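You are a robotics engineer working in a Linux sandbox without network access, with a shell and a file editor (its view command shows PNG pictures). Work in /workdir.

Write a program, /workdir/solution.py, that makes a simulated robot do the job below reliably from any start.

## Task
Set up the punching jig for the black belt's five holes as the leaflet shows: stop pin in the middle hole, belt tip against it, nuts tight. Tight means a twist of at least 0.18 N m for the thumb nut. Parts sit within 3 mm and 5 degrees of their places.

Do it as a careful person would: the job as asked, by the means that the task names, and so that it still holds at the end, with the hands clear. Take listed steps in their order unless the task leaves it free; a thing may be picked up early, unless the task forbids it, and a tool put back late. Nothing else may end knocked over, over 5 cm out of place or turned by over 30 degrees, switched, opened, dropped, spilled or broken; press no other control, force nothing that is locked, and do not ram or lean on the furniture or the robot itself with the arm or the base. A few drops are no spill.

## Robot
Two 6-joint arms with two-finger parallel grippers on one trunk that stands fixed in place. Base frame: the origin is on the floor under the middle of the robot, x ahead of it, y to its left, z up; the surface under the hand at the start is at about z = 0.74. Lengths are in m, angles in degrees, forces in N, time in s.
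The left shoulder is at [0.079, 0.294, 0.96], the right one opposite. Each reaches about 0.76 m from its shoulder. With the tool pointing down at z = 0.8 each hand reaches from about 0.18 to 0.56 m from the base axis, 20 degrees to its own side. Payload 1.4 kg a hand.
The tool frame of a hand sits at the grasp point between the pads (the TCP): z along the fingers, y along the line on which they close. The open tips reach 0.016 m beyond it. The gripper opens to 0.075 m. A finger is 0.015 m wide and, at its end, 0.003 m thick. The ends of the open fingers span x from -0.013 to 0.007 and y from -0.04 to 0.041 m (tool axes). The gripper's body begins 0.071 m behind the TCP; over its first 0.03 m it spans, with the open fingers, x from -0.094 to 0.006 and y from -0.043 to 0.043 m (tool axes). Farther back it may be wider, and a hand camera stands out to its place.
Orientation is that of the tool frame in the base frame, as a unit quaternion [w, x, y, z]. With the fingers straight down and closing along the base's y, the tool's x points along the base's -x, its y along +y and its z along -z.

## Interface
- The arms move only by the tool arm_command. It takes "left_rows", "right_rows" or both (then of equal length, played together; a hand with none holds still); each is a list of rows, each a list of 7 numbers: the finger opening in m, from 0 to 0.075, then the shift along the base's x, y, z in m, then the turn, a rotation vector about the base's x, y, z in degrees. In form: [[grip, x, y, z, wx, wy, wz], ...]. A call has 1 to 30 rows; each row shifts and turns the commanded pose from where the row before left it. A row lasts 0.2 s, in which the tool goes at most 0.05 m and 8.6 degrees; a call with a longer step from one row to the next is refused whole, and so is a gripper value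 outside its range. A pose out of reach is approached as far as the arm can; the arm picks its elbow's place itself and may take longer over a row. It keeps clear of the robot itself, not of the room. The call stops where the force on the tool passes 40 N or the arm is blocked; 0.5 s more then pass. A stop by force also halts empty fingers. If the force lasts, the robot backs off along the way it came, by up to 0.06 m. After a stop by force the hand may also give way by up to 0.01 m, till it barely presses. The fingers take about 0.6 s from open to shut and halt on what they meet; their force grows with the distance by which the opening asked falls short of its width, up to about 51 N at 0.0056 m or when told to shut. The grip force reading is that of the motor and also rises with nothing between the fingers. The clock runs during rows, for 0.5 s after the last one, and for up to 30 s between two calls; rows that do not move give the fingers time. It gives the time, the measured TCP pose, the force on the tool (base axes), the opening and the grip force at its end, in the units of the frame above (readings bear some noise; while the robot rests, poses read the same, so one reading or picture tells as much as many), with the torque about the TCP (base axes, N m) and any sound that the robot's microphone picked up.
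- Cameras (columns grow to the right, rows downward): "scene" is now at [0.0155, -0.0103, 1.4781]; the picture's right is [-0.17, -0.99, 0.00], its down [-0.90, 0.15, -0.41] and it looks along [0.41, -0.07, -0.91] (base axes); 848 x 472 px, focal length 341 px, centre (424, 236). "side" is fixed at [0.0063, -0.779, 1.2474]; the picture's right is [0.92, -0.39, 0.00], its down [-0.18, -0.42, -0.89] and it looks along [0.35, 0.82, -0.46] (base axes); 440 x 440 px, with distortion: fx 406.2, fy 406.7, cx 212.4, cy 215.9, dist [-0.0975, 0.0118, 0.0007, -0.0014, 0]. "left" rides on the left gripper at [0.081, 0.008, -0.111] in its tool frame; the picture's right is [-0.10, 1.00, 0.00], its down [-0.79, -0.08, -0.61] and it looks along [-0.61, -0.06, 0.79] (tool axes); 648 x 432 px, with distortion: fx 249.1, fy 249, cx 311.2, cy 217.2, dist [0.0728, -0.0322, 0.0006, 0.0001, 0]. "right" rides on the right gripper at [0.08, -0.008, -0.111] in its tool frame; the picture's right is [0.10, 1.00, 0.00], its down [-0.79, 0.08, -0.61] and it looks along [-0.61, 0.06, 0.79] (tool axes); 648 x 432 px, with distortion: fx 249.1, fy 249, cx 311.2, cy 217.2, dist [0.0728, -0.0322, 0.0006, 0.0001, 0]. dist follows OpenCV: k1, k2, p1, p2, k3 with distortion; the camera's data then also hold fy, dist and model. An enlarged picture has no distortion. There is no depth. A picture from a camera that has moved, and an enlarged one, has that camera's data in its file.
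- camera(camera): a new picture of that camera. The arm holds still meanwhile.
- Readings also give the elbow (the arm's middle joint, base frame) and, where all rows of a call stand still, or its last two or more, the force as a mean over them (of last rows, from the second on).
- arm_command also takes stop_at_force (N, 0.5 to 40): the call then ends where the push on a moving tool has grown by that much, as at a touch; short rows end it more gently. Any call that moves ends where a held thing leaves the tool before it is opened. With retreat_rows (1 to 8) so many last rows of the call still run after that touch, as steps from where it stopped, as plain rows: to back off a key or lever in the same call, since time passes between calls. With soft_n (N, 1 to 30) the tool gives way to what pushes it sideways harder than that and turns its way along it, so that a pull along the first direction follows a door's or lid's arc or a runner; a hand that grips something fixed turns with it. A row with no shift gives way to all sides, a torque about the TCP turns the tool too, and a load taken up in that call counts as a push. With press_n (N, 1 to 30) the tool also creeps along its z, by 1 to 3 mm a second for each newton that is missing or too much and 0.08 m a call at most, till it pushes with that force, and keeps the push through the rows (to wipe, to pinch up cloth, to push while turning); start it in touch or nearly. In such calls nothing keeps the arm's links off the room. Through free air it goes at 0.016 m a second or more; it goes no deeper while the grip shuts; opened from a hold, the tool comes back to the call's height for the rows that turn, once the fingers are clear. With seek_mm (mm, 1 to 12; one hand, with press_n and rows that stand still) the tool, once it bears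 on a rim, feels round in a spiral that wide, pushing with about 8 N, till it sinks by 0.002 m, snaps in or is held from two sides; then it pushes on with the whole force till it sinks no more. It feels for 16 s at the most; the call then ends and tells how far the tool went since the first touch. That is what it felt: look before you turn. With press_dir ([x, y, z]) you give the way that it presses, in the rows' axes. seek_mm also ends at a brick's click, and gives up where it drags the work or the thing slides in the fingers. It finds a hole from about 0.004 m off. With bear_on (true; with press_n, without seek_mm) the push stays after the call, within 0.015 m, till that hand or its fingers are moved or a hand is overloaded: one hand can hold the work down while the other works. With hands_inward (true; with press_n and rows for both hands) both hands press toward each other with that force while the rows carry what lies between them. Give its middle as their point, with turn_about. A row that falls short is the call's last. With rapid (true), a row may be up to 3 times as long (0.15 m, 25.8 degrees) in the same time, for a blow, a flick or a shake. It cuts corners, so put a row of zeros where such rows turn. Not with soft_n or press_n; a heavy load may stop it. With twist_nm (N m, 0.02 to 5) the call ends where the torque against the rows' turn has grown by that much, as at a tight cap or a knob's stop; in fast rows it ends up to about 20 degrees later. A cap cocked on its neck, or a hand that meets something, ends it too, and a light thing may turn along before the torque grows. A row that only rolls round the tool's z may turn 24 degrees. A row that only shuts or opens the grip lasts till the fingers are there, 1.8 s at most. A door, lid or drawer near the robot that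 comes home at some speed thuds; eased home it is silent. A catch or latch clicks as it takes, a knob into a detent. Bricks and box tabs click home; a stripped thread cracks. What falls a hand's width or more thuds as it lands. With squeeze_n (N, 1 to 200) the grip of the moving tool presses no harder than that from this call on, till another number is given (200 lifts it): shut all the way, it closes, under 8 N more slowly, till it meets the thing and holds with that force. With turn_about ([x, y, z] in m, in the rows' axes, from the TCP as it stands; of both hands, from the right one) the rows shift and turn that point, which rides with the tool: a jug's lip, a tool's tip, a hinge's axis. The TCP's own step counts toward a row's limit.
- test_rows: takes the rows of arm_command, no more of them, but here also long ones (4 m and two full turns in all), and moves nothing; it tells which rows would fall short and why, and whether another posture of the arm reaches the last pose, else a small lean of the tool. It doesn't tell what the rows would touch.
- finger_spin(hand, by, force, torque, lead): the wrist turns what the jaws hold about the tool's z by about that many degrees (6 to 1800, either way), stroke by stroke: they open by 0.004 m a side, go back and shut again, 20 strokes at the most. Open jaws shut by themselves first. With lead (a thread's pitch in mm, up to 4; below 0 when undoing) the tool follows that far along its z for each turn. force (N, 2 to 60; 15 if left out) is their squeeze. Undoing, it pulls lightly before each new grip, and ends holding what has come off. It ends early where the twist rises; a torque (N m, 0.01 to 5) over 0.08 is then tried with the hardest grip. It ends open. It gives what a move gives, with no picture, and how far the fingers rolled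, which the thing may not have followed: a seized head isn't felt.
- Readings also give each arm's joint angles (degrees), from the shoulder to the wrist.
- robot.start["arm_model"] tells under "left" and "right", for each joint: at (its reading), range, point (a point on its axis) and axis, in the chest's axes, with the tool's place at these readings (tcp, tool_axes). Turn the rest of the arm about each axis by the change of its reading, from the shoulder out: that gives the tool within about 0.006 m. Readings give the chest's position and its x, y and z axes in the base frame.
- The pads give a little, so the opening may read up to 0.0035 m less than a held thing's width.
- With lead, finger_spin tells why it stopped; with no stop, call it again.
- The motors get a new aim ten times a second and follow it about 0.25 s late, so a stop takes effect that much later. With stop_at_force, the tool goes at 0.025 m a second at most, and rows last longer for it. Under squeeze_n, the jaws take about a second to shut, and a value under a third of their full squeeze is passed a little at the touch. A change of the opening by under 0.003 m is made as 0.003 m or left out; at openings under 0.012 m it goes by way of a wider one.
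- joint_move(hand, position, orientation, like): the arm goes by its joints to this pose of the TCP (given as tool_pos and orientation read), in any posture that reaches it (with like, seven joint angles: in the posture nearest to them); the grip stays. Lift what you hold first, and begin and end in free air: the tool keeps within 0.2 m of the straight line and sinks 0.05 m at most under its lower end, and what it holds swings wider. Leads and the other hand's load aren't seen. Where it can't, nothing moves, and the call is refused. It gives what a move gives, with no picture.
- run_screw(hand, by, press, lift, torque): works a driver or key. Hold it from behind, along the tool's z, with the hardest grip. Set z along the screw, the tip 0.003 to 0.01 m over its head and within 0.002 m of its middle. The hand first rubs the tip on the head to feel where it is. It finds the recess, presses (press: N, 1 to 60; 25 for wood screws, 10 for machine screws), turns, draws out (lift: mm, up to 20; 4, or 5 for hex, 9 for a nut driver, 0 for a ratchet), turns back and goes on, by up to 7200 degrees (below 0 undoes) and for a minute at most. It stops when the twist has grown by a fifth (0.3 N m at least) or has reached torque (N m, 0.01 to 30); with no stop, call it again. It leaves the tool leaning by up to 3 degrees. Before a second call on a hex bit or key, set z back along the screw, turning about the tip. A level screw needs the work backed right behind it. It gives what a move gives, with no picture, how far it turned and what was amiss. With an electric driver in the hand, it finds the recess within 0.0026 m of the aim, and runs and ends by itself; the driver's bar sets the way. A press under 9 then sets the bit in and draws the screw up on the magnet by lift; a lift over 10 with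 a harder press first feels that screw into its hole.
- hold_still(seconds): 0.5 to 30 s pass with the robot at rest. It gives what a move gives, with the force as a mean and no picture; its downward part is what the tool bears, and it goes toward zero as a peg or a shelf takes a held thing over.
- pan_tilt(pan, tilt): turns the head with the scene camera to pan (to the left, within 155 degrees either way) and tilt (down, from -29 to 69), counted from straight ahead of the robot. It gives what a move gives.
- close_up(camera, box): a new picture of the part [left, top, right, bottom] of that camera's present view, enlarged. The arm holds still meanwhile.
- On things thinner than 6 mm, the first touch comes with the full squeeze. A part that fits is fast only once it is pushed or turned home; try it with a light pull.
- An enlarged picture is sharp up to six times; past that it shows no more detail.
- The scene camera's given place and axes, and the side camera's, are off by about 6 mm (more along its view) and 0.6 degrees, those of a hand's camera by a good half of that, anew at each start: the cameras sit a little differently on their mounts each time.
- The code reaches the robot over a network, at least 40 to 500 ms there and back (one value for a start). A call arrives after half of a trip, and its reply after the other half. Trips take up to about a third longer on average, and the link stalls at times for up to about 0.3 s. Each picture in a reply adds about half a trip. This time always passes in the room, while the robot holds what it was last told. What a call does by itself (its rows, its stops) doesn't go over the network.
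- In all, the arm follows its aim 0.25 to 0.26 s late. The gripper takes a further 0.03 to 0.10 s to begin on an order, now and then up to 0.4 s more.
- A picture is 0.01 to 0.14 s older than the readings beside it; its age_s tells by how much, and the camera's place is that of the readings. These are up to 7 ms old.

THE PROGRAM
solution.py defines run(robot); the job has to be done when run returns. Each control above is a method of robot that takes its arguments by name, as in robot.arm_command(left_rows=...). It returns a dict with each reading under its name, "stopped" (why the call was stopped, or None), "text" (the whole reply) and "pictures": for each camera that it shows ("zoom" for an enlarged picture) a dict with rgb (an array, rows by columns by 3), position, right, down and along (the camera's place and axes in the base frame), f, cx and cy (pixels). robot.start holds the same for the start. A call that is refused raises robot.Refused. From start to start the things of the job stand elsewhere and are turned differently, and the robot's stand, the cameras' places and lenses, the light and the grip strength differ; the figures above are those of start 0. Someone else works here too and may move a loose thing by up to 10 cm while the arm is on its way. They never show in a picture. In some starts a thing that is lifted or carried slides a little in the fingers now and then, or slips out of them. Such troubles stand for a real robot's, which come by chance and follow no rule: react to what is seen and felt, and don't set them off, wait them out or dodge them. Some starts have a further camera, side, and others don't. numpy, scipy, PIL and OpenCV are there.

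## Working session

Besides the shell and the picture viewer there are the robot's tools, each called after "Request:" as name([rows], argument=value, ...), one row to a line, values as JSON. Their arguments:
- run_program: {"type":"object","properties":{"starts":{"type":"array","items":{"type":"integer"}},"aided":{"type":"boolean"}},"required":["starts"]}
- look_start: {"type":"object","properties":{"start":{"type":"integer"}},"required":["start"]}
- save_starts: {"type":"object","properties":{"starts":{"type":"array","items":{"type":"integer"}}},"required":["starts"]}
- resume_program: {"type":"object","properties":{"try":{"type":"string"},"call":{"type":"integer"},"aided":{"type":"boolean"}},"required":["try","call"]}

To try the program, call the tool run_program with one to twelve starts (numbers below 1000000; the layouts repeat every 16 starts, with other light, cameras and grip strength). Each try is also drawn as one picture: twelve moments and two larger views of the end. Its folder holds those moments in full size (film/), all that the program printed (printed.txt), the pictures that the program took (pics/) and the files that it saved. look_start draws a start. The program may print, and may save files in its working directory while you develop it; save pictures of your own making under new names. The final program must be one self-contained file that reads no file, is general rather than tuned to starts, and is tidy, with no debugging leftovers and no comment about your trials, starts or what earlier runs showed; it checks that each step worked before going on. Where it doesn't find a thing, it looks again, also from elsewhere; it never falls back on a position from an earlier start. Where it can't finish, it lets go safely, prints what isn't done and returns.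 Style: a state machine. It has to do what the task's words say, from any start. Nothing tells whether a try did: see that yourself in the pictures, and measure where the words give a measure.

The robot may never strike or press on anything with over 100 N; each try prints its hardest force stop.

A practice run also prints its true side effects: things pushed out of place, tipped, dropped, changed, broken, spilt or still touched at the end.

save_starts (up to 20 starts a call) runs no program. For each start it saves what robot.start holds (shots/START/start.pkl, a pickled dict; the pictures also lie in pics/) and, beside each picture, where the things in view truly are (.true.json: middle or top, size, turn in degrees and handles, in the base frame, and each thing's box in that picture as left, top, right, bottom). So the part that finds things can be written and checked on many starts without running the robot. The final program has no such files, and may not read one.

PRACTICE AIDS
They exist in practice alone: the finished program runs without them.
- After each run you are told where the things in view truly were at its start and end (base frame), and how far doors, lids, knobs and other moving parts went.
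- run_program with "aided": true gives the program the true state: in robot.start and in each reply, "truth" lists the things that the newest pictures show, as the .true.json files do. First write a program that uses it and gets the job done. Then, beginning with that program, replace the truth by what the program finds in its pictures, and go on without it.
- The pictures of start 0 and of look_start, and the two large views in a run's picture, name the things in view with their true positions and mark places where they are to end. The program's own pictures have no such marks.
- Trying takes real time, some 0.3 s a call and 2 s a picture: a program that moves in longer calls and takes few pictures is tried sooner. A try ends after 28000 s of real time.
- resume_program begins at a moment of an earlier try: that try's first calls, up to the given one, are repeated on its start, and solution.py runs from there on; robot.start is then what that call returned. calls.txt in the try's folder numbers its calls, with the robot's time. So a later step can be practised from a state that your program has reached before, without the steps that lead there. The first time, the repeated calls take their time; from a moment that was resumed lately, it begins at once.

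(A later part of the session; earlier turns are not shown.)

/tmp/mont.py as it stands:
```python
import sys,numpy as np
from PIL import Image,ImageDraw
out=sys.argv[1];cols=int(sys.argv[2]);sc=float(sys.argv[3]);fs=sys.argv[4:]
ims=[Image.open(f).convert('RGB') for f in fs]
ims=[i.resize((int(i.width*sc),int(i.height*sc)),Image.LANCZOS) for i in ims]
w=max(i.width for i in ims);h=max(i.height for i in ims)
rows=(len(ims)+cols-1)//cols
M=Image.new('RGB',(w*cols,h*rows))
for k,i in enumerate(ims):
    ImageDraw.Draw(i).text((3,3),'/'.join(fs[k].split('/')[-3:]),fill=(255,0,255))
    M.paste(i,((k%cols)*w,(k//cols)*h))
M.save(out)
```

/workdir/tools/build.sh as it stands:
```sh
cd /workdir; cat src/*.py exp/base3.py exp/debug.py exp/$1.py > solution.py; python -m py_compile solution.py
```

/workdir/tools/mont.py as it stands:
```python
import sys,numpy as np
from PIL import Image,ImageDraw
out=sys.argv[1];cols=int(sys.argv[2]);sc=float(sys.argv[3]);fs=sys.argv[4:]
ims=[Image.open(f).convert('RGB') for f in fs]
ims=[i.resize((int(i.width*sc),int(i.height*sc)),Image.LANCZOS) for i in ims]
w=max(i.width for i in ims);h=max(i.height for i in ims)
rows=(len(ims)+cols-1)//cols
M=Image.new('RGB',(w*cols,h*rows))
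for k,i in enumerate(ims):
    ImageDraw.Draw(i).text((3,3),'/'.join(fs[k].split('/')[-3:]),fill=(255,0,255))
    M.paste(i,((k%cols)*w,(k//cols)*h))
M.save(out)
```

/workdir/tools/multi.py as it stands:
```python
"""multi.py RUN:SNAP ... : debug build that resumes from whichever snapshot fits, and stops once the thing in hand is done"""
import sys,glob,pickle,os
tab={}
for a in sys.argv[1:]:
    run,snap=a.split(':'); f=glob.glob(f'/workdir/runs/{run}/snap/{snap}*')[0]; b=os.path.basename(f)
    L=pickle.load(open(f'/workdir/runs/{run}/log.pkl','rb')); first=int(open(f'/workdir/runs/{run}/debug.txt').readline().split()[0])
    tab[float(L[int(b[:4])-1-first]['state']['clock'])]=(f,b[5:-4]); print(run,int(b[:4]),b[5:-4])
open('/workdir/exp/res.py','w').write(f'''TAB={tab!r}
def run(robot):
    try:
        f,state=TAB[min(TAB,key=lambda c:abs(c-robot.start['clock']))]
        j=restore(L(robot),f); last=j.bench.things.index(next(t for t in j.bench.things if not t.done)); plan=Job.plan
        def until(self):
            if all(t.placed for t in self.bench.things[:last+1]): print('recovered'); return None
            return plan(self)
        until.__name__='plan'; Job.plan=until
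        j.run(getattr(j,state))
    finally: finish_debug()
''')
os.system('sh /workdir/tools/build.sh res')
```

```bash
cd /workdir && ls runs/052_start227/snap | head -40; python tools/multi.py 052_start227:0251_survey && cat src/g_plan.py
```

```text
0057_survey.pkl
0063_plan.pkl
0091_insert.pkl
0104_release.pkl
0115_survey.pkl
0121_plan.pkl
0166_insert.pkl
0178_release.pkl
0183_survey.pkl
0189_plan.pkl
0225_insert.pkl
0246_release.pkl
0251_survey.pkl
0257_plan.pkl
0291_insert.pkl
0308_release.pkl
0313_survey.pkl
0318_plan.pkl
0350_insert.pkl
0365_release.pkl
0370_plan.pkl
0470_survey.pkl
0476_plan.pkl
0512_insert.pkl
0527_release.pkl
0532_plan.pkl
0632_survey.pkl
0638_plan.pkl
0671_insert.pkl
0687_release.pkl
0692_survey.pkl
0698_plan.pkl
0728_insert.pkl
0743_release.pkl
0748_survey.pkl
0754_plan.pkl
0802_insert.pkl
0816_release.pkl
0821_survey.pkl
0826_plan.pkl
052_start227 251 survey


# ---------------------------------------------------------------- planning

# grip: the tool's pose in the thing's frame. source, target: the thing's pose, turned to suit that grip.
Transfer = namedtuple("Transfer", "arm grip width source opening target final")
Hold = namedtuple("Hold", "arm grip width cost")
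Option = namedtuple("Option", "worth hold pose opening")
TILTS = (0, -10, 10, -20, 20, -30, 30, -35, 38, -43, 45, -52, 52, 60)
END_OVER_TILTS = (*range(70, 111, 10), *range(-110, -59, 10), *(180 + tilt for tilt in TILTS))
HOVER = 0.04  # from this height over its work the hand is wide open
LETTING_GO = 5 * MM
NUT_OPENING = 36 * MM
RING_STEP = 6
SHOVE = 0.04
SETTLES = 7  # degrees by which a round thing may lean when it is let go on the table


@functools.cache
def grips_for(kind, rough=False):
    """(grip, width, cost) of the ways to hold a thing. A tilt below zero lowers the fingers' heels.

    Rough grips only serve to shift a thing on the table: they may lean, take a round thing end over,
    or take the belt across its coil.
    """
    flips = (0,) if len(kind.turns) > 1 else (0, 180)
    tilts, leans = TILTS, (0,)
    if rough:
        tilts, leans = (TILTS + END_OVER_TILTS, leans) if kind.round else (tilts, (0, -7, 7, -13, 13))
    ways = [(pinch * (1, 1, -1 if abs(tilt) > 90 else 1), flip, tilt, lean, kind.width, 0.12 * rank)
            for (rank, pinch), flip, tilt, lean in itertools.product(enumerate(kind.pinches), flips, tilts, leans)]
    if rough and kind is BELT:
        ways += [(np.array([COIL_X, y, 1.5]) * MM, 90 * s, tilt, 0, COIL_DIAMETER * MM, 1)
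                 for y, s, tilt in itertools.product((-6, 6), SIGNS, TILTS + END_OVER_TILTS)]
    grips = []
    for pinch, flip, tilt, lean, width, cost in ways:
        square = pose(pinch) @ turn("z", flip) @ DOWN @ turn("y", -tilt) @ pose(-PINCH)
        fouls = any(solid.holds(apply(square, hand_skin(width + 14 * MM)), 2 * MM).any() for solid in kind.solids)
        misses = pinch[2] + width / 2 * np.tan(abs(lean) * DEG) > kind.skin[:, 2].max() + MM
        if not fouls and not misses:
            cost += 0.02 * abs((tilt + 45) % 90 - 45) + 0.08 * abs(lean)
            grips.append((pose(pinch) @ turn("x", lean) @ pose(-pinch) @ square, width, cost))
    return grips


def off_trunk(points, margin=0.014):
    """The shift ahead that takes the points clear of the trunk."""
    near = points[(np.abs(points[:, 1]) < TRUNK_SIDE + margin) & (points[:, 2] < TRUNK_TOP + margin)]
    return shift(np.max(TRUNK_EDGE + margin - near[:, 0], initial=0))


def hovering(T, height):
    """The tool's pose that high over T, with room for the fingers to open."""
    T = raised(T, height)
    return off_trunk(apply(T, OPEN_HAND)) @ T


def from_above(T):
    return T[2, 2] < -0.4 and abs(T[2, 1]) < 0.27


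def rate(arm, T, rise, relief, openings):
    """(worth, opening) of working with the tool at T and up to `rise` above it, or None if it can't be."""
    if not from_above(T):
        return None
    margin = arm.margin(T)
    if margin < 3 or (margin := min(margin, arm.margin(raised(T, rise)))) < 3:
        return None
    failures = sum(np.abs((T - other) * (1, 1, 1, 10)).max() < 0.13 for other in arm.failures)
    for rank, opening in enumerate(openings if failures < 2 else ()):
        points = arm.skin_at(T, hand_skin(opening))
        tips = points[:, 2] < TABLE + 0.03  # these may reach under the trunk
        points[tips, 0] = np.maximum(points[tips, 0], TRUNK_EDGE + 8 * MM)
        if relief.room(points, Relief.TIGHT) > 1.2 * MM:
            if relief.room(arm.skin_at(hovering(T, HOVER), OPEN_HAND), Relief.ROOMY) < 3 * MM:
                return None
            roomy = relief.room(points, Relief.ROOMY) > 1.2 * MM
            return 0.05 * min(margin, 15) + 0.5 * roomy - 0.3 * rank - 2 * abs(T[2, 1]) - 1.5 * failures, opening
    return None


def options_at(kind, T, rise, relief, extras, holds, then_turned=0):
    """For each hold, the best turn of the thing at T for it, or None. It may have to be turned on, clockwise."""
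    onward = range(then_turned * len(kind.turns) // 360 + 1)
    found = []
    for hold in holds:
        openings = [hold.width + extra for extra in extras]
        ratings = [rate(hold.arm, T @ turned @ hold.grip, rise, relief, openings) for turned in kind.turns]
        options = [Option(min(ratings[k - n][0] for n in onward), hold, T @ turned, ratings[k][1])
                   for k, turned in enumerate(kind.turns) if all(ratings[k - n] for n in onward)]
        found.append(max(options, key=lambda option: option.worth, default=None))
    return found


def best_pair(picks, places, final):
    """(worth, transfer) of the best hold that serves at both ends, or None."""
    pairs = [(a.worth + b.worth - a.hold.cost, Transfer(*a.hold[:3], a.pose, a.opening, b.pose, final))
             for a, b in zip(picks, places) if a and b]
    return max(pairs, key=lambda pair: pair[0], default=None)


def free_spots(kind, rest, relief):
    """Poses in which the thing can be laid down between the arms."""
    step, yaw_step = (0.025, 15) if kind is BELT else (0.05, 30)
    yaws = range(0, 360 if on_its_side(rest) else 360 // len(kind.turns), yaw_step)
    for x, y, yaw in itertools.product(np.arange(0.26, 0.52, step), np.arange(-0.3, 0.31, step), yaws):
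        T = shift(x, y, TABLE) @ turn("z", yaw) @ rest
        points = apply(T, kind.skin[::3])
        if all(relief.room(points + (a, b, 0), Relief.ROOMY) > -MM for a in (-0.01, 0.01) for b in (-0.01, 0.01)):
            yield T


def plan_transfer(arms, thing, goal, relief):
    """The best way to take the thing to its goal, or else to a spot from which it can be taken there."""
    kind = thing.kind

    def holds(rough):
        return [Hold(arm, *way) for arm in arms for way in grips_for(kind, rough)]

    def picks(T, among):
        return options_at(kind, T, HOVER, relief, (14 * MM, 7 * MM), among)

    def places(T, among, entry=0.0, then_turned=0):
        return options_at(kind, T, entry + 0.015, relief, (LETTING_GO,), among, then_turned)

    def suits(hold, rest):
        tools = (rest @ turned @ hold.grip for turned in kind.turns)
        return any(from_above(T) and apply(T, hand_skin(hold.width))[:, 2].min() > 1.2 * MM for T in tools)

    def shortlist(options, rest, wanted=bool):
        ranked = sorted((option for option in options if option), key=lambda option: option.hold.cost - option.worth)
        return list(itertools.islice((option for option in ranked if suits(option.hold, rest) and wanted(option)), 6))

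    @functools.cache
    def spots(k):
        return list(free_spots(kind, kind.rests[k], relief))

    def relays(starts, ends, k, lean=0, wanted=bool):
        """(worth, transfer) of the ways to lay the thing down in its k-th rest so that one of `ends` can take it."""
        rest = kind.rests[k]
        tipped = rest @ turn("y", lean)
        tipped = raised(tipped, (apply(rest, kind.skin)[:, 2].min() - apply(tipped, kind.skin)[:, 2].min()))
        starts = shortlist(starts, tipped)
        ends = starts and shortlist(ends, rest, wanted)
        for spot in spots(k) if ends else ():
            down = best_pair(starts, places(spot @ inv(rest) @ tipped, [option.hold for option in starts]), False)
            up = down and best_pair(picks(spot, [option.hold for option in ends]), ends, True)
            if up:
                yield down[0] + up[0] - gap(spot, thing.pose)[0], down[1]

    def leads_on(option):
        return any(any(relays([option], at_goal, k)) for k in range(len(kind.rests)))

    at_goal = places(goal, holds(False), kind.entry, FIRST_TURN * (kind is NUT))
    best = best_pair(picks(thing.pose, holds(False)), at_goal, True)
    if best is None and any(at_goal):
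        at_source = picks(thing.pose, holds(True))
        anywhere = [Option(0, hold, goal, 0) for hold in holds(True)]
        aims = ((at_goal, bool), (anywhere, leads_on), (anywhere, bool))
        leans = (0, -SETTLES, SETTLES) if kind.round else (0,)
        for (ends, wanted), lean, k in itertools.product(aims, leans, range(len(kind.rests))):
            best = best or max(relays(at_source, ends, k, lean, wanted), key=lambda pair: pair[0], default=None)


def ways_into_the_open(points, relief):
    """The level directions in which a thing with those points can slide, the one to the most room first."""
    x = np.arange(Relief.SHAPE[0])[:, None] * MM + Relief.CORNER[0]
    free = ((relief.height < TABLE + 5 * MM) & (x > 0.24) & (x < 0.6)).astype(np.uint8)
    room = np.minimum(cv2.distanceTransform(free, cv2.DIST_L2, 3) - cv2.distanceTransform(1 - free, cv2.DIST_L2, 3), 50)
    core = (points + points.mean(0)) / 2 + 2 * MM * UP
    ways = [way for way in (turn("z", yaw)[:3, 0] for yaw in range(0, 360, 15))
            if all(relief.room(core + along * way, Relief.TIGHT) > 0 for along in np.linspace(0.008, SHOVE + 0.01, 7))]
    return sorted(ways, key=lambda way: -room[tuple(relief.cells(points + SHOVE * way))].mean())


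def plan_shove(arms, thing, relief, crowded):
    """The arm, and the poses through which its shut fingers push the thing free, or tip the guide upright.

    The relief leaves the thing out; `crowded` has it in.
    """
    points = apply(thing.pose, thing.kind.skin)
    bottom, middle = points[:, 2].min(), thing.pose[2, 3]
    if thing.kind is GUIDE and on_its_side(thing.pose):
        ways, levels, rise = [-unit(thing.pose[:3, 2] * (1, 1, 0))], [middle + 4 * MM], 0.6 * SHOVE
    else:
        ways, levels, rise = ways_into_the_open(points, relief), np.arange(bottom + 2 * MM, middle, 3.5 * MM)[:3], 0

    def clear(arm, T, among, side=Relief.TIGHT):
        return arm.margin(T) > 3 and among.room(arm.skin_at(T, SHUT_HAND), side) > 1.2 * MM

    def touches(way):
        """(cost, pose) of the ways to put the fingertips to the thing's rear."""
        rear = points[points @ way < (points @ way).min() + 2 * MM].mean(0)
        slants = (0, -25, 25)
        for level, aside, yaw, tilt, lean in itertools.product(levels, (0, -4, 4), range(0, 360, 30), slants, slants):
            T = pose(rear + aside * MM * np.cross(UP, way)) @ turn("z", yaw) @ DOWN @ turn("y", tilt) @ turn("x", lean)
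            T = T @ shift(z=-16 * MM)
            cost = 0.01 * (abs(tilt) + abs(lean)) + 0.2 * abs(aside) + 50 * level
            yield cost, raised(T, level - apply(T, FINGER_SKIN)[:, 2].min())

    def options(way):
        for (cost, T), arm in itertools.product(touches(way), arms):
            end = raised(pose(SHOVE * way) @ T, rise)
            if all(clear(arm, A, relief) for A in (T, blend(T, end, 0.5), end)):
                starts = (pose(-back * MM * way) @ T for back in (9, 12, 15, 18))
                start = next((A for A in starts if clear(arm, pose(3 * MM * way) @ A, crowded)), None)
                if start is not None and clear(arm, start, crowded) \
                        and clear(arm, raised(start, HOVER), crowded, Relief.ROOMY) \
                        and all(gap(start, other)[0] > 0.01 for other in thing.shoves):
                    worth = clear(arm, start, relief, Relief.ROOMY) + 0.05 * min(arm.margin(start), 15)
                    yield worth - cost - 50 * gap(start, T)[0], (arm, start, T, end)

    for way in ways:
        best = max(options(way), key=lambda option: option[0], default=None)
        if best:
            return best[1]
    raise Trouble(f"no way was found to get at the {thing.kind.name}")


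def plan_strokes(arms, nut, relief):
    """The arm and its tool poses, clockwise round the nut, for the longest stroke that is handy."""
    best, best_worth = None, -np.inf
    for arm, (grip, _, cost) in itertools.product(arms, grips_for(NUT)):
        ring = [pose(nut[:3, 3]) @ turn("z", -yaw) @ grip for yaw in range(0, 360, RING_STEP)]
        ratings = [rate(arm, T, 0.03, relief, [NUT_OPENING]) for T in ring]
        for usable, run in itertools.groupby(zip(ring * 2, ratings * 2), lambda pair: pair[1] is not None):
            run = list(run)
            for first in range(max(len(run) - 25, 1) if usable and len(run) > 5 else 0):
                poses, rated = zip(*run[first:first + 26])
                worth = np.mean([rating[0] for rating in rated]) + 0.08 * len(poses) - cost
                if worth > best_worth:
                    best, best_worth = (arm, list(poses)), worth
    if best is None:
        raise Trouble("no hand can turn the nut")
    return best


def route(arm, goal, skin, relief):
    """Legs (up, across, down) from the tool's pose to the goal, on which the skin keeps clear."""
    start = arm.tool

    def above(T, level):
        T = raised(T, max(level - T[2, 3], 0))
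        return arm.within_reach(shift(max(0.24 - T[0, 3], 0) * (abs(T[1, 3]) < 0.5)) @ T, 4)

    def drawn_in(T):
        out = T[:3, 3] - arm_base(arm.side)
        return arm.within_reach(shift(*out[:2] * min(0.33 / norm(out[:2]) - 1, 0)) @ T, 4)

    best, best_room = None, -np.inf
    for rise, inward in itertools.product(np.arange(0, 0.14, 0.015), (False, True)):
        level = max(start[2, 3], goal[2, 3]) + rise
        stops = [above(start, level), above(goal, level)]
        stops[1:1] = [drawn_in(T) for T in stops] if inward else []
        across = [arm.within_reach(T) for A, B in zip(stops, stops[1:]) for T in swing(arm.side, A, B)]
        dense = [blend(A, B, share) for A, B in zip([stops[0]] + across, across) for share in (0, 0.33, 0.67, 1)]
        room = min(relief.room(arm.skin_at(T, skin), Relief.ROOMY) for T in dense)
        if room > best_room:
            best, best_room = (stops[0], across), room
        if room > 0.014:
            break
    if best_room < 0.002:
        raise Trouble(f"the {arm.side} arm has no clear way")
    return best


def travel(arm, goal, skin, relief):
    top, across = route(arm, goal, skin, relief)
    if gap(arm.tool, top)[0] > 2 * MM:
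        arm.glide(top, 0.02)
    arm.move(across)
    arm.settle(arm.within_reach(goal), 2 * MM, 0.02)
```

Request:
resume_program(try="052_start227", call=251)

```text
start 227: the program ran to its end; ended at 479 s after 122 calls; force stops 0; side effects: none; picture: runs/055_start227/film.png
truly, at the start (base frame, m): punching pad middle [0.473, 0.151, 0.745], turned 93.0 degrees; stop pin middle [0.542, -0.257, 0.754], turned 89.0 degrees; pointed belt blank middle [0.297, -0.201, 0.77], turned -89.0 degrees; punch guide middle [0.3, 0.127, 0.754], turned -125.0 degrees; drive punch middle [0.52, -0.333, 0.782], turned -90.0 degrees; drive punch middle [0.52, -0.369, 0.782], turned -90.0 degrees; drive punch middle [0.52, -0.405, 0.782], turned -90.0 degrees; drive punch middle [0.52, -0.441, 0.782], turned -90.0 degrees; drive punch middle [0.52, -0.477, 0.782], turned -90.0 degrees; striking bar middle [0.56, 0.059, 0.749], turned 61.0 degrees; thumb nut middle [0.354, -0.192, 0.747], turned 102.0 degrees; thumb nut middle [0.34, -0.411, 0.747], turned 119.0 degrees; brass buckle prong middle [0.332, -0.654, 0.751], turned to -0.0 degrees (shut 0.0, open 75.0); leather washer middle [0.335, 0.333, 0.745], turned -90.0 degrees; brass buckle middle [0.337, -0.698, 0.744], turned -84.0 degrees; leather washer middle [0.41, 0.333, 0.745], turned -90.0 degrees
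truly, at the end (base frame, m): punching pad middle [0.445, -0.12, 0.755], turned 90.0 degrees; stop pin middle [0.445, -0.006, 0.765], turned -45.0 degrees; pointed belt blank middle [0.445, -0.14, 0.79], turned -90.0 degrees; punch guide middle [0.445, -0.12, 0.778], turned -90.0 degrees; drive punch middle [0.52, -0.333, 0.782], turned -90.0 degrees; drive punch middle [0.52, -0.369, 0.782], turned -90.0 degrees; drive punch middle [0.52, -0.405, 0.782], turned -90.0 degrees; drive punch middle [0.52, -0.441, 0.782], turned -90.0 degrees; drive punch middle [0.52, -0.477, 0.782], turned -90.0 degrees; striking bar middle [0.56, 0.059, 0.749], turned 61.0 degrees; thumb nut middle [0.354, -0.192, 0.747], turned 102.0 degrees; thumb nut middle [0.34, -0.411, 0.747], turned 119.0 degrees; leather washer middle [0.335, 0.525, 0.745], turned -90.0 degrees; brass buckle prong middle [0.332, -0.654, 0.751], turned to -0.0 degrees (shut 0.0, open 75.0); leather washer middle [0.335, 0.461, 0.745], turned -90.0 degrees; brass buckle middle [0.337, -0.698, 0.744], turned -84.0 degrees
truly, parts that move: brass buckle prong turns from 0 (shut) to 75 (open) degrees: -0 at the start, -0 to -0 on the way, -0 at the end
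survey: the belt's tip is not against the stop pin
recovered
```

```bash
cd /workdir; cat src/c_vision.py
```

```text
# ---------------------------------------------------------------- seeing

# Colours are compared as logarithms (brightness, red-green, yellow-blue), so that the step across
# an edge doesn't depend on the exposure or the colour cast.
TO_TONE = np.array([[1 / 3, 1 / 3, 1 / 3], [1, -1, 0], [0.5, 0.5, -1]], np.float32)

# material: its tone against the table's, and how much its brightness varies with the light
TONES = {
    "wood": (0.0, 0.0, 0.0, 0.15),
    "green": (-0.65, -0.50, -0.50, 0.25),
    "steel": (0.1, -0.10, -0.30, 0.45),
    "bevel": (-0.5, -0.10, -0.30, 0.45),
    "finger": (-1.2, -0.10, -0.35, 0.4),
    "rod": (-0.4, -0.03, -0.18, 0.45),
    "brass bore": (-1.0, 0.15, 0.5, 0.45),
    "hole": (-1.3, -0.15, -0.35, 0.5),
    "blue": (-0.15, -0.62, -0.88, 0.25),
    "red": (-0.7, 1.0, 0.38, 0.3),
    "red top": (-0.5, 0.7, 0.15, 0.4),
    "brass": (-0.2, 0.13, 0.66, 0.6),
    "black": (-0.9, -0.11, -0.34, 0.4),
    "walnut": (-0.7, 0.22, 0.17, 0.3),
    "hand": (-1.2, -0.10, -0.35, 0.4),
}
SHADE = 0.35
SEEN = 0.45  # the quality from which a fit is believed
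CONFIRMED = 0.3  # the same where the thing has just been seen there
FOUND = 0.4  # the least quality, weighed by how well the outline matched, of a thing that was searched for

Fit = namedtuple("Fit", "pose cov quality count")
Edges = namedtuple("Edges", "view points directions step slack typed")


class View:
    """A picture and its camera, whose pose may be given in place of the one that came with it."""

    def __init__(self, picture, camera=None):
        self.rgb = np.asarray(picture["rgb"])
        self.size = np.array(self.rgb.shape[1::-1])
        self.f = np.array([picture["f"], picture.get("fy", picture["f"])], float)
        self.centre = np.array([picture["cx"], picture["cy"]], float) - 0.5
        self.dist = np.asarray(picture.get("dist", np.zeros(5)), float)
        self.camera = camera_pose(picture) if camera is None else camera
        self.tone = np.log(self.rgb.astype(np.float32) + 10) @ TO_TONE.T

    @property
    def eye(self):
        return self.camera[:3, 3]

    def project(self, points):
        local = (np.asarray(points) - self.eye) @ self.camera[:3, :3]
        xy = np.clip(local[..., :2] / np.maximum(local[..., 2:], 1e-3), -1.6, 1.6)
        k1, k2, p1, p2, _ = self.dist
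        x, y, r2 = xy[..., 0], xy[..., 1], np.minimum((xy ** 2).sum(-1), 2.6)
        gain = 1 + k1 * r2 + k2 * r2 ** 2
        bent = np.stack([x * gain + 2 * p1 * x * y + p2 * (r2 + 2 * x * x),
                         y * gain + 2 * p2 * x * y + p1 * (r2 + 2 * y * y)], -1)
        return bent * self.f + self.centre

    def rays(self, uv):
        """The directions of those pixels of an enlarged picture, which has no distortion."""
        return unit(np.insert((uv - self.centre) / self.f, 2, 1, axis=-1) @ self.camera[:3, :3].T)

    def inside(self, uv, margin=0):
        return np.all((uv >= margin) & (uv <= self.size - 1 - margin), axis=-1)

    def pixel(self, point):
        """The size in m of one pixel at that point."""
        return max((point - self.eye) @ self.camera[:3, 2], 0.03) / self.f[0]


def camera_pose(picture):
    axes = np.column_stack([picture["right"], picture["down"], picture["along"]])
    return pose(picture["position"], Rotation.from_matrix(axes).as_matrix())


def lookup(image, uv):
    flat = uv.reshape(-1, uv.shape[-2], 2).astype(np.float32)
    return cv2.remap(image, flat, None, cv2.INTER_LINEAR, borderMode=cv2.BORDER_REPLICATE).reshape(*uv.shape[:-1], -1)


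def visible_edges(view, solids, T, others, most=2400):
    """Edge points of a body that the view should show, each with the change of tone across it."""
    eye = apply(inv(T), view.eye)
    found = [np.zeros((0, 7))]
    for solid in solids:
        middle = apply(T, solid.middle)
        pixel = view.pixel(middle)
        if view.inside(view.project(middle), -1.5 * solid.radius / pixel):
            points, directions = solid.edges(eye, max(3 * pixel, min(8 * pixel, solid.radius / 8)))
            found.append(np.c_[points, directions, np.full(len(points), solid.sunk)])
    found = np.vstack(found)
    found = found[view.inside(view.project(apply(T, found[:, :3])), 6)]
    found = found[np.linspace(0, len(found) - 1, min(len(found), most)).astype(int)]
    points, directions = found[:, :3], found[:, 3:6]

    rays = apply(T, points) - view.eye
    distance, rays = norm(rays, axis=1) - found[:, 6], unit(rays)
    across = np.cross(rays, directions @ T[:3, :3].T)
    side = unit(across) * 2.0 / view.f[0]
    bodies = [(solids, T)] + list(others)
    depth = cast(view.eye, rays, bodies)[0]
    keep = np.flatnonzero((depth > distance - 0.4 * MM) & (norm(across, axis=1) > 0.3))
    (d0, m0, n0), (d1, m1, n1) = (cast(view.eye, unit(rays[keep] + s * side[keep]), bodies) for s in (-1, 1))
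    typed = m0 != m1
    real = (typed | ((n0 * n1).sum(1) < 0.8)) & (m0 != "hand") & (m1 != "hand")
    real &= np.minimum(d0, d1) > distance[keep] - (3 * MM + 8 * distance[keep] / view.f[0]) / norm(across[keep], axis=1)
    t0, t1 = (np.array([TONES[name] for name in m]).reshape(-1, 4) for m in (m0, m1))
    step = t1[:, :3] - t0[:, :3]
    step[:, 0] += SHADE * (n1[:, 2] - n0[:, 2])
    slack = np.hypot(t0[:, 3], t1[:, 3])
    return Edges(view, points[keep][real], directions[keep][real], step[real], slack[real], typed[real])


def edge_normals(edges, T):
    """Where the edge points fall in the picture, and the unit normals of the edges there."""
    world = apply(T, edges.points)
    uv = edges.view.project(world)
    along = unit(edges.view.project(world + 0.1 * MM * edges.directions @ T[:3, :3].T) - uv)
    return uv, np.c_[-along[:, 1], along[:, 0]]


def edge_match(edges, step):
    """0 to 1: how well measured steps of tone (edge, trial, 3) agree with the expected ones."""
    expected = edges.step[:, None, :]
    colour = norm(edges.step[:, 1:], axis=1)[:, None]
    off = step - 0.8 * expected
    light = (off[..., 0] / (edges.slack[:, None] + 0.3 * np.abs(expected[..., 0]) + 0.5 * colour)) ** 2
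    hue = (off[..., 1:] ** 2).sum(-1) / (0.12 + 0.35 * colour) ** 2
    strength = (step ** 2).sum(-1)
    return strength / (strength + 0.12 ** 2) * np.exp(-0.5 * hue) / (1 + light / 3) ** 2


def best_shift(edges, T, reach):
    """The shift in the picture, up to reach pixels, under which the edges match best, and that match."""
    pick = np.linspace(0, len(edges.points) - 1, min(len(edges.points), 250)).astype(int)
    edges = Edges(edges.view, *(a[pick] for a in edges[1:]))
    uv, normal = edge_normals(edges, T)
    stride = max(1.5, reach / 14)
    tone = cv2.GaussianBlur(edges.view.tone, (0, 0), 0.5 * stride)
    ticks = np.arange(-reach, reach + 1e-6, stride)
    shifts = np.array([s for s in itertools.product(ticks, ticks) if norm(s) <= reach])
    at, half = uv[:, None] + shifts, max(2.0, 1.1 * stride) * normal[:, None]
    match = edge_match(edges, lookup(tone, at + half) - lookup(tone, at - half)) * edges.view.inside(at)
    score = np.average(match, axis=0, weights=0.3 + edges.typed) * (1 - 0.1 * (norm(shifts, axis=1) / reach) ** 2)
    return shifts[score.argmax()], score.max(), stride


def edge_offsets(edges, T, reach):
    """For each edge point: how far along its normal the matching edge lies, and how well it matches."""
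    uv, normal = edge_normals(edges, T)
    ticks = np.arange(-int(reach) - 4, int(reach) + 5)
    line = uv[:, None] + ticks[:, None] * normal[:, None]
    along = np.c_[normal[:, 1], -normal[:, 0]][:, None]
    profile = sum(lookup(edges.view.tone, line + k * along) for k in (-1.5, 0, 1.5)) / 3
    slope = norm(profile[:, 4:-2] - profile[:, 2:-4], axis=-1)
    before, here, after = slope[:, :-2], slope[:, 1:-1], slope[:, 2:]
    match = edge_match(edges, (profile[:, 7:-1] + profile[:, 6:-2] - profile[:, 2:-6] - profile[:, 1:-7]) / 2)
    match = match * ((here >= before) & (here > after) & edges.view.inside(line[:, 4:-4], 2))
    ticks = ticks[4:-4]
    rank = match * np.sqrt(here / (here.max(1, keepdims=True) + 1e-6)) * np.exp(-0.5 * (ticks / (0.8 * reach)) ** 2)
    row, best = np.arange(len(uv)), rank.argmax(1)
    a, b, c = before[row, best], here[row, best], after[row, best]
    fraction = np.clip(0.5 * (a - c) / np.minimum(a - 2 * b + c, -1e-6), -0.5, 0.5)
    return ticks[best] + fraction, match[row, best]


def edge_jacobian(edges, T):
    """Pixels that each edge point moves along its normal for a step of the body."""
    uv, normal = edge_normals(edges, T)
    moved = [edges.view.project(apply(T @ nudge(1e-5 * e), edges.points)) for e in np.eye(6)]
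    return np.stack([((m - uv) * normal).sum(1) for m in moved], 1) / 1e-5


def agreement(normals, agrees, weights):
    """0 to 1: how well the edges agree, as a whole and in the direction in which they do so least."""
    shown, matched = (normals.T @ (normals * w[:, None]) + np.eye(3) for w in (weights, weights * agrees))
    return np.sqrt(np.average(agrees, weights=weights) * np.linalg.eigvals(inv(shown) @ matched).real.min())


def fit(views, solids, T0, cov, others=()):
    """Fit a body's edges to the views, from the pose T0 with that covariance (in the body's frame)."""
    def gather(T):
        found = (visible_edges(view, solids, T, others) for view in views)
        return [edges for edges in found if len(edges.points) > 8]

    T, sets = T0, gather(T0)
    if not sets:
        return Fit(T0, cov, 0.0, 0)
    main = max(sets, key=lambda edges: len(edges.points))
    middle = main.points.mean(0)
    J = np.stack([main.view.project(apply(T0 @ nudge(1e-5 * e), middle)) - main.view.project(apply(T0, middle))
                  for e in np.eye(6)], 1) / 1e-5
    reach = 2.5 * np.sqrt(np.linalg.eigvalsh(J @ cov @ J.T).max())
    remaining = cov
    if reach > 6:
        offset, _, stride = best_shift(main, T0, min(reach, 120))
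        gain = cov @ J.T @ inv(J @ cov @ J.T + np.eye(2) * stride ** 2 / 4)
        T, remaining = T0 @ nudge(gain @ offset), cov - gain @ J @ cov
        sets = gather(T)
    doubt = max([np.sqrt(np.einsum("ij,jk,ik->i", j, remaining, j)).mean()
                 for j in (edge_jacobian(edges, T) for edges in sets)], default=0)
    reaches = [r for r in (20, 14, 10, 7, 5) if r < 4 * doubt + 4] + [4, 3, 3]
    prior = inv(cov + 1e-12 * np.eye(6))
    information = prior
    for k, reach in enumerate(reaches):
        if k in (2, len(reaches) - 2):
            sets = gather(T)
        if not sets:
            return Fit(T0, cov, 0.0, 0)
        offset, match = np.hstack([edge_offsets(edges, T, reach) for edges in sets])
        J = np.vstack([edge_jacobian(edges, T) for edges in sets])
        typed = np.hstack([edges.typed for edges in sets])
        strength = match * (0.4 + 0.6 * typed) * min(1, 12 / np.sqrt(len(J)))
        drift, step = step_of(inv(T0) @ T), np.zeros(6)
        for scale in (0.6 * reach, 0.4 * reach, 0.3 * reach, 0.25 * reach):
            weight = strength / (1 + ((offset - J @ step) / scale) ** 2) ** 2 / max(1, reach / 4) ** 2
            information = prior + J.T @ (J * weight[:, None])
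            step = np.linalg.solve(information, J.T @ (weight * offset) - prior @ drift)
        T = T @ nudge(step)
    agrees = np.minimum(match / 0.35, 1) * np.exp(-0.5 * ((offset - J @ step) / 1.5) ** 2)
    return Fit(T, inv(information), agreement(unit(J[:, :3]), agrees, 0.2 + typed), len(J))


def fit_near(view, kind, T, mm, degrees, others):
    """Fit a thing from doubts along the base's axes. If it lies on its side, it can't be sunk in another."""
    A = carry_step(pose(rot=T[:3, :3].T))
    found = fit([view], kind.solids, T, A @ spread(np.asarray(mm), np.asarray(degrees)) @ A.T, others)
    sunk = np.zeros(len(kind.skin), bool)
    for solids, place in others if on_its_side(T) else ():
        points = apply(inv(place) @ found.pose, kind.skin)
        sunk |= np.any([solid.holds(points, -0.5 * MM) for solid in solids], axis=0)
    return found._replace(quality=found.quality * (1 - sunk.mean()) ** 2)


# ---------------------------------------------------------------- searching

def table_tone(view):
    spots = np.array([(x, y, TABLE) for x in np.arange(0.25, 0.66, 0.01) for y in np.arange(-0.6, 0.6, 0.01)])
    uv = view.project(spots)
    uv = uv[view.inside(uv)]
    tones = lookup(view.tone, uv[None])[0] if len(uv) > 30 else view.tone.reshape(-1, 3)
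    return np.median(tones[tones[:, 2] >= np.percentile(tones[:, 2], 35)], axis=0)


def likeness(view, material):
    """For each pixel, from 0 to 1: that it shows the material and not the table."""
    tone = cv2.GaussianBlur(view.tone, (0, 0), 0.8) - table_tone(view)

    def chance(name):
        *mean, slack = TONES[name]
        off = (tone - np.float32(mean)) / np.float32([slack + 0.1, *[0.08 + 0.2 * norm(mean[1:])] * 2])
        return np.exp(-0.5 * (off ** 2).sum(-1))

    own = chance(material)
    return own / (own + chance("wood") + 0.05)


def change(view, earlier):
    """For each pixel, from 0 to 1: that it shows something else than in the earlier view."""
    step = cv2.GaussianBlur(view.tone - earlier.tone, (0, 0), 0.8)
    step = ((step - np.median(step, axis=(0, 1))) ** 2 @ np.float32([1, 3, 3])) ** 2
    return step / (step + 0.25 ** 4)


def silhouette(view, solids, T, corner, size):
    """The mask of a body in the part of the picture that begins at the corner."""
    mask = np.zeros(size[::-1], np.uint8)
    for solid in solids:
        uv = (view.project(apply(T, solid.corners)) - corner) * 8
        cv2.fillConvexPoly(mask, cv2.convexHull(uv.astype(np.int32)), 1, shift=3)
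    return mask


def on_table(view, uv, height):
    """The point of the table over which that pixel's ray passes at that height."""
    ray = view.rays(uv)
    return view.eye + ray * (TABLE + height - view.eye[2]) / min(ray[2], -0.05) - UP * height


def match_outline(view, like, solids, T, patch):
    """Slide the body's outline over a patch of the likeness; the best score and the pose there."""
    uv = view.project(apply(T, np.vstack([solid.corners for solid in solids])))
    rim = max(2, int(4 * MM / view.pixel(T[:3, 3])))
    corner = np.floor(uv.min(0)).astype(int) - rim
    size = np.ceil(uv.max(0)).astype(int) + rim + 1 - corner
    inner = silhouette(view, solids, T, corner, size)
    ring = cv2.dilate(inner, np.ones((2 * rim + 1,) * 2, np.uint8)) - inner
    template = (inner / max(inner.sum(), 1) - ring / max(ring.sum(), 1)).astype(np.float32)
    (left, top), extent = patch[:2] - size // 2, patch[2:] + size
    area = cv2.warpAffine(like, np.float32([[1, 0, -left], [0, 1, -top]]), tuple(int(v) for v in extent))
    _, score, _, place = cv2.minMaxLoc(cv2.matchTemplate(area, template, cv2.TM_CCORR))
    middle = view.project(T[:3, 3]) + (left, top) + place - corner
    return score, pose(on_table(view, middle, T[2, 3] - TABLE) + UP * (T[2, 3] - TABLE), T[:3, :3])


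def search(view, like, kind, solids, known):
    """Rough poses, with scores, at which the outline of the solids covers a patch of the likeness."""
    blobs = cv2.morphologyEx((like > 0.5).astype(np.uint8), cv2.MORPH_CLOSE, np.ones((3, 3), np.uint8))
    _, _, patches, middles = cv2.connectedComponentsWithStats(blobs)
    found = []
    for patch, uv in zip(patches[1:], middles[1:]):
        if patch[4] < 20:
            continue
        ray = view.rays(uv)
        ground = max((view.eye + ray * cast(view.eye, ray[None], known)[0])[2] - TABLE, 0)
        for rest in (raised(rest, ground) for rest in kind.rests):
            spot = on_table(view, uv, rest[2, 3])
            if not (0.1 < spot[0] < 0.8 and abs(spot[1]) < 0.75 and ground < 0.07):
                continue
            area = silhouette(view, solids, pose(spot) @ rest, np.zeros(2), view.size).sum()
            if not 0.15 * area < patch[4] < 6 * area:
                continue
            if on_its_side(rest):
                yaws = range(0, 360, 6 if kind.round else 2)
            else:
                yaws = [0] if kind.round else range(0, 360 // len(kind.turns), 5)
            tried = [match_outline(view, like, solids, pose(spot) @ turn("z", yaw) @ rest, patch[:4]) for yaw in yaws]
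            scores = np.array([score for score, _ in tried])
            peaks = (scores >= np.roll(scores, 1)) & (scores >= np.roll(scores, -1)) & (scores > 0.8 * scores.max())
            found += [tried[k] for k in np.flatnonzero(peaks) if scores[k] > 0.2]
    return found


def search_colour(view, kind, known):
    """Where the view shows the kind's colour, outside the known bodies."""
    rays = view.rays(np.dstack(np.meshgrid(*(np.arange(1, size, 3) for size in view.size))))
    free = cast(view.eye, rays.reshape(-1, 3), known)[1].reshape(rays.shape[:2]) == "wood"
    like = likeness(view, kind.colour) * cv2.resize(np.float32(free), tuple(int(size) for size in view.size))
    return search(view, like, kind, [solid for solid in kind.solids if solid.material == kind.colour], [])


def collar_up(view, T):
    """Whether the thumb nut that stands at T shows its collar's rim; the other face is plain."""
    a, r = np.meshgrid(np.arange(0, 360, 8) * DEG, np.arange(6.75, 11.3, 0.25), indexing="ij")
    face = T[:3, 3] + np.dstack([r * np.cos(a), r * np.sin(a), np.full(r.shape, 7 if T[2, 2] > 0 else 2.6)]) * MM
    light = lookup(cv2.GaussianBlur(view.tone, (0, 0), 1.5), view.project(face))[..., 0]
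    return np.median(np.abs(light[:, 6:] - 2 * light[:, 3:-3] + light[:, :-6]).max(1)) > 0.13
```

```bash
cd /workdir && grep -n -B22 "TROUBLE" runs/052_start226/debug.txt | grep -v "step " | tail -60 | cut -c1-170
```

```text
432-449   settle 0 calls, left [ 0.11  0.78 -0.33  0.16 -0.03 -0.13]
433-449 == align thumb nut t=708
434-451   fit 126 H jig q0.68 1661 [-0.5   1.06  0.13 -0.1  -0.16 -0.04]
435-451   fit 127 H nut q0.86 284 [ 0.06 -0.19 -0.06 -0.91 -0.47  0.  ]
436-452   settle 1 calls, left [-0.01 -0.11 -0.84  0.36 -0.13  0.05]
437-454   fit 128 H jig q0.70 1571 [-0.01 -0.1  -0.07 -0.03 -0.1   0.01]
438-454   fit 129 H nut q0.85 283 [ 0.04 -0.03 -0.11 -0.13 -0.05  0.  ]
439-454 == insert thumb nut t=709
446-460   lower -> 0.3 off [-0.54  0.26  0.8 ]
447-460 == start_thread thumb nut t=716
454:467    TROUBLE the thumb nut does not catch the thread
--
781-805   lower -> -0.8 off [-0.    0.06 -0.55]
782-805 == release punch t=1250
783-808 == check punch t=1255
784-809   fit 192 H jig q0.71 742 [-0.1  -0.07 -0.03 -0.09 -0.03  0.04]
785-810   fit 193 H punch q0.93 229 [-0.12 -0.12 -0.31 -0.28 -0.03  0.  ]
786-810    sits [-0.05 -0.13  0.    0.    0.   -0.  ]
787-810 == survey punch t=1255
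788-812   settle 0 calls, left [ 1.28  0.46 -2.31  0.12 -0.1   0.18]
789-815   fit 194 S belt q0.87 135 [ 0.51  0.34  0.03  0.05 -0.02 -0.07]
790-815 == plan punch t=1262
791-817    plan right tilt -0 pinch [ 0.  0. 20.] open 0.024 final True [ -34.   49.   74.   58.   -0. -101.] [  8.  23. 112.  45.  -0. -97.]
792-817 == approach punch t=1262
793-819   settle 1 calls, left [-0.98  0.96  1.75  0.11  0.57  0.45]
794-820   fit 196 H punch q0.79 202 [ 5.29 -9.04  4.44 -1.   -0.65 -0.1 ]
795-820   fit 197 H punch q0.79 202 [ 5.27 -9.06  4.37 -0.99 -0.65 -0.12]
796-820   fit 198 H punch q0.78 202 [ 5.28 -9.05  4.37 -0.98 -0.66 -0.11]
797-823   settle 2 calls, left [-0.18 -0.04 -0.26 -0.11  0.06  0.21]
798-824   fit 199 H punch q0.16 246 [ 2.34 -0.94 -0.2  -0.17 -0.09  0.  ]
799:824    TROUBLE the punch is not where it was
800-824 == recover punch t=1276
801-827 == survey punch t=1280
802-829   settle 0 calls, left [ 0.47  0.69  1.81 -0.08  0.01  0.17]
803-832   fit 200 S belt q0.87 135 [ 0.52  0.37  0.03  0.05 -0.02 -0.07]
804-833   fit 202 S punch q0.20 84 [ 0.22  1.4  -0.07 -0.01  0.    0.  ]
805-834   fit 203 S punch q0.94 80 [ 0.22 -0.27  0.01  0.05  0.01 -0.  ]
806-834   guesses punch ['0.70@0.470,-0.525', '0.70@0.395,-0.213'] -> [ 0.47 -0.53  0.78]
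807-834 == plan punch t=1286
808-836    plan right tilt -0 pinch [ 0.  0. 20.] open 0.024 final True [-24.  49.  73.  58.   0.  99.] [  8.  23. 112.  45.  -0. -97.]
809-836 == approach punch t=1286
810-838   settle 1 calls, left [-1.83 -0.1   1.    0.15  0.78 -0.05]
811-839   fit 204 H punch q0.80 183 [ 7.62 -3.86  4.13  0.06 -1.09  0.05]
812-839   fit 205 H punch q0.80 183 [ 7.62 -3.87  4.15  0.06 -1.09  0.04]
813-839   fit 206 H punch q0.80 183 [ 7.62 -3.86  4.13  0.06 -1.1   0.06]
814-844   settle 4 calls, left [-1.15 -0.15 -0.23  0.02  0.23  0.05]
815-845   fit 207 H punch q0.11 232 [-2.22  2.33  0.54 -0.1   0.43  0.  ]
816:845    TROUBLE the punch is not where it was
```

```bash
cd /workdir && sed -n 817,840p runs/052_start226/debug.txt | cut -c1-170; cd runs/052_start226/fits && python /workdir/tools/mont.py /tmp/m.png 2 1 196_punch.jpg 199_punch.jpg 204_punch.jpg 207_punch.jpg
```

```text
845 == recover punch t=1304
848 == survey punch t=1308
851   settle 1 calls, left [ 0.17 -0.71 -0.39  0.16 -0.24  0.03]
854   fit 208 S belt q0.87 134 [ 0.49  0.31  0.03  0.04 -0.01 -0.06]
855   fit 210 S punch q0.19 84 [ 0.25  1.26 -0.05 -0.   -0.    0.  ]
856   fit 211 S punch q0.91 80 [ 0.04 -0.04 -0.08  0.04  0.02  0.  ]
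856   guesses punch ['0.70@0.470,-0.525', '0.70@0.395,-0.213'] -> [ 0.47 -0.53  0.78]
856 == plan punch t=1316
858    plan right tilt -0 pinch [ 0.  0. 20.] open 0.024 final True [-34.  52.  68.  60.   0. -86.] [  8.  23. 112.  45.  -0. -97.]
858 == approach punch t=1316
860   settle 1 calls, left [-0.07  1.42  1.84 -0.12 -0.18  0.26]
861   fit 212 H punch q0.89 200 [-0.7  -3.25  0.97 -0.16 -0.04  0.  ]
861   fit 213 H punch q0.89 200 [-0.7  -3.24  0.97 -0.15 -0.04 -0.  ]
861   fit 214 H punch q0.90 200 [-0.7  -3.24  0.98 -0.16 -0.06  0.  ]
866   settle 4 calls, left [ 0.19  0.34 -0.52 -0.03 -0.28  0.02]
867   fit 215 H punch q0.84 242 [ 0.13  0.25 -0.08 -0.12 -0.05 -0.  ]
868   settle 1 calls, left [ 0.19 -0.13 -0.11 -0.04 -0.28  0.02]
868 == grasp punch t=1335
869     step [ 0.08 -0.05 -5.  ] short [0.56 0.19 0.38] F [2.1 0.1 0.5] T [-0.02  0.03  0.02]
870     step [ 0.27  0.05 -5.  ] short [ 0.16 -0.14 -1.53] F [ 0.1 -0.1  1. ] T [-0.02  0.02  0.  ]
871     step [ 0.23 -0.03 -5.  ] short [-0.2   0.09  0.3 ] F [-0.2  0.3  0.9] T [-0.01  0.03  0.01]
872     step [ 0.06  0.02 -5.  ] short [-0.28 -0.18  0.26] F [ 1.3 -0.5  0.7] T [-0.03  0.   -0.01]
873     step [-0.08 -0.06 -5.  ] short [-0.39  0.57 -0.09] F [0.5 0.9 0.3] T [ 0.01 -0.01  0.  ]
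874     step [-0.2   0.19 -1.8 ] short [ 0.45 -0.93  0.46] F [-1.9  1.6  0. ] T [-0.01  0.03 -0.01]
```

View /tmp/m.png

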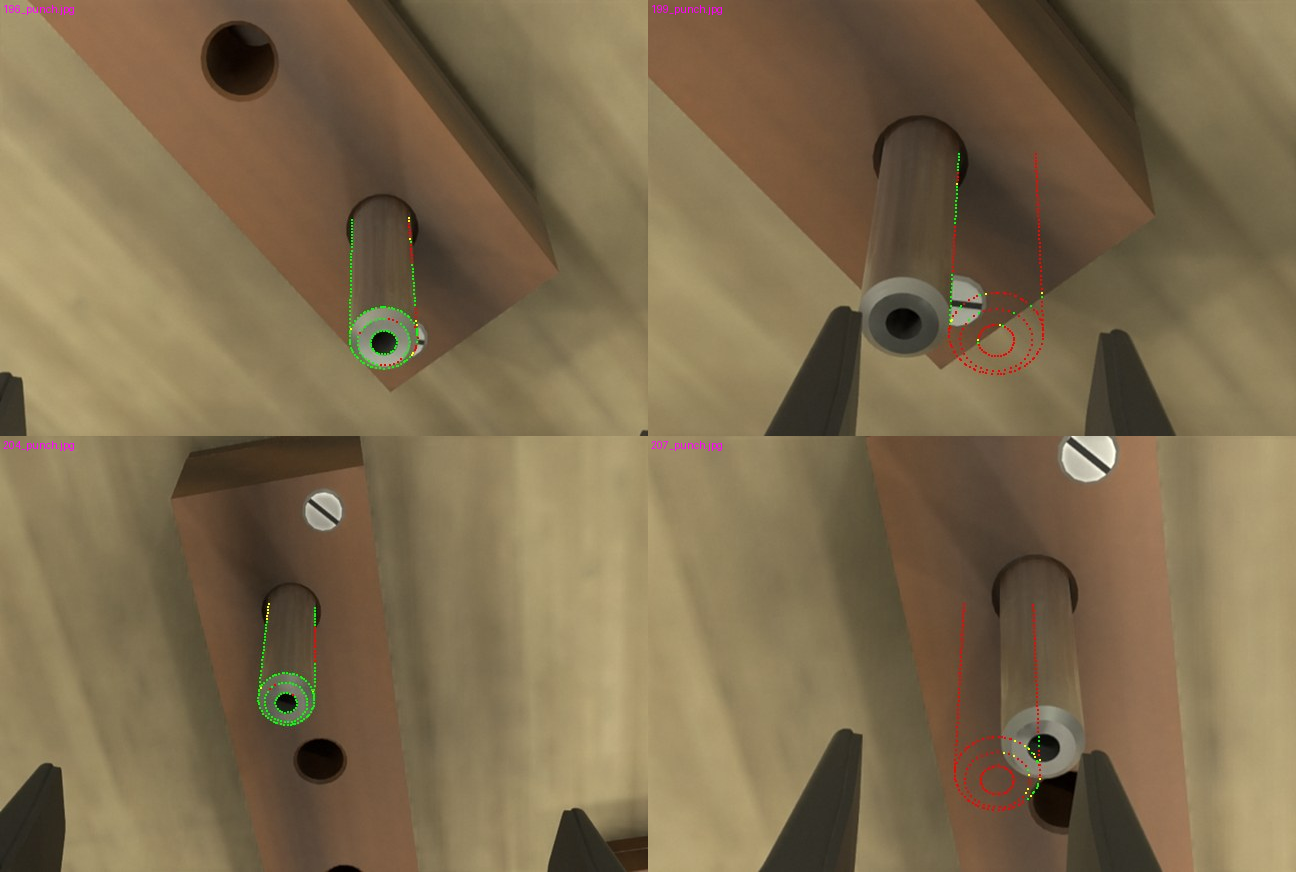

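```bash
cd /workdir && cat exp/base3.py; cat > /tmp/l.py <<'E'
import pickle,sys,numpy as np
np.set_printoptions(precision=4,suppress=True,linewidth=200)
L=pickle.load(open('/workdir/runs/052_start226/log.pkl','rb'))
for i in list(range(816,825))+list(range(836,846)):
    e=L[i]; s=e['state']
    print(i+1,e.get('name') or e.get('call'),{k:(len(v) if isinstance(v,list) and k.endswith('rows') else v) for k,v in e['args'].items()}, s.get('clock'), s.get('right_tool_pos'), s.get('right_joint angles'), s.get('stopped'))
    for k,p in (e.get('pics') or e.get('pictures') or {}).items(): print('    ',k,p.get('position'),p.get('age_s'))
print(L[819].keys())
E
python /tmp/l.py
```

```text
import pickle,time,os
from PIL import Image
np.set_printoptions(precision=2,suppress=True,linewidth=170)
LOG=[]
class L:
    def __init__(s,r): s.r=r; s.start=r.start; s.Refused=r.Refused; s.last=r.start; s.n=0
    def __getattr__(s,n):
        f=getattr(s.r,n)
        def g(**k):
            o=f(**k); s.n+=1
            if 'left_tool_pos' in o: s.last=o
            lo=dict(o,pictures={c:dict(p,rgb=cv2.imencode('.jpg',p['rgb'],[cv2.IMWRITE_JPEG_QUALITY,96])[1]) for c,p in o.get('pictures',{}).items()})
            LOG.append(dict(n=s.n,name=n,args=k,out=lo,state={a:b for a,b in s.last.items() if a!='pictures'}))
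            return o
        return g
def save(): pickle.dump(LOG,open('log.pkl','wb'))
817 test_rows {'right_rows': 7} 1262.1 [0.1468, -0.5329, 0.9827] [-66.3, 8.3, 0.0, 96.1, 80.2, 91.9, -10.9] None
818 arm_command {'right_rows': 18} 1270.1 [0.5239, -0.5405, 0.9009] [-31.6, 60.7, 0.0, 31.1, 83.9, 91.8, 97.8] None
819 arm_command {'right_rows': 5} 1271.7 [0.4727, -0.5102, 0.8683] [-31.8, 49.4, 0.0, 59.3, 75.3, 91.6, 98.9] None
820 close_up {'camera': 'right', 'box': [239, 104, 371, 192]} 1271.7 [0.4727, -0.5102, 0.8683] [-31.8, 49.4, 0.0, 59.3, 75.3, 91.6, 98.9] None
821 arm_command {'right_rows': 2} 1273.4 [0.4738, -0.5117, 0.8716] [-31.8, 49.6, 0.0, 58.2, 76.0, 91.7, 98.8] None
822 arm_command {'right_rows': 3} 1274.6 [0.4762, -0.5174, 0.8405] [-32.3, 53.4, 0.0, 58.5, 72.8, 91.7, 98.0] None
823 arm_command {'right_rows': 2} 1275.6 [0.4772, -0.518, 0.84] [-32.3, 53.6, 0.0, 58.2, 72.8, 91.7, 98.0] None
824 close_up {'camera': 'right', 'box': [251, 132, 361, 205]} 1275.6 [0.4772, -0.518, 0.84] [-32.3, 53.6, 0.0, 58.2, 72.8, 91.7, 98.0] None
825 arm_command {'right_rows': 2} 1277.0 [0.4774, -0.5177, 0.8397] [-32.3, 53.6, 0.0, 58.2, 72.7, 91.7, 98.0] None
837 arm_command {'right_rows': 22} 1296.2 [0.5259, -0.5377, 0.8978] [-21.7, 60.8, 0.0, 32.3, 83.6, 91.9, -101.4] None
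838 arm_command {'right_rows': 5} 1297.7 [0.4779, -0.5176, 0.8716] [-21.7, 50.8, 0.0, 56.7, 76.4, 91.6, -101.7] None
839 close_up {'camera': 'right', 'box': [228, 98, 391, 206]} 1297.7 [0.4779, -0.5176, 0.8716] [-21.7, 50.8, 0.0, 56.7, 76.4, 91.6, -101.7] None
840 arm_command {'right_rows': 2} 1299.7 [0.4792, -0.5188, 0.8741] [-21.8, 50.7, 0.0, 56.2, 76.7, 91.5, -102.0] None
841 arm_command {'right_rows': 3} 1300.9 [0.4839, -0.5211, 0.8443] [-21.8, 54.6, 0.0, 55.8, 74.1, 91.6, -101.6] None
842 arm_command {'right_rows': 2} 1301.8 [0.4843, -0.5216, 0.8429] [-21.9, 54.8, 0.0, 55.9, 73.8, 91.6, -101.6] None
843 arm_command {'right_rows': 2} 1302.8 [0.4831, -0.521, 0.8405] [-21.8, 54.7, 0.0, 56.5, 73.4, 91.6, -101.6] None
844 arm_command {'right_rows': 2} 1303.8 [0.4848, -0.5213, 0.8422] [-21.8, 54.9, 0.0, 55.9, 73.6, 91.6, -101.6] None
845 close_up {'camera': 'right', 'box': [247, 129, 368, 210]} 1303.8 [0.4848, -0.5213, 0.8422] [-21.8, 54.9, 0.0, 55.9, 73.6, 91.6, -101.6] None
846 arm_command {'right_rows': 2} 1305.2 [0.4846, -0.5218, 0.8427] [-21.9, 55.2, 0.0, 55.1, 74.4, 91.6, -101.6] None
dict_keys(['n', 'name', 'args', 'out', 'state'])
```

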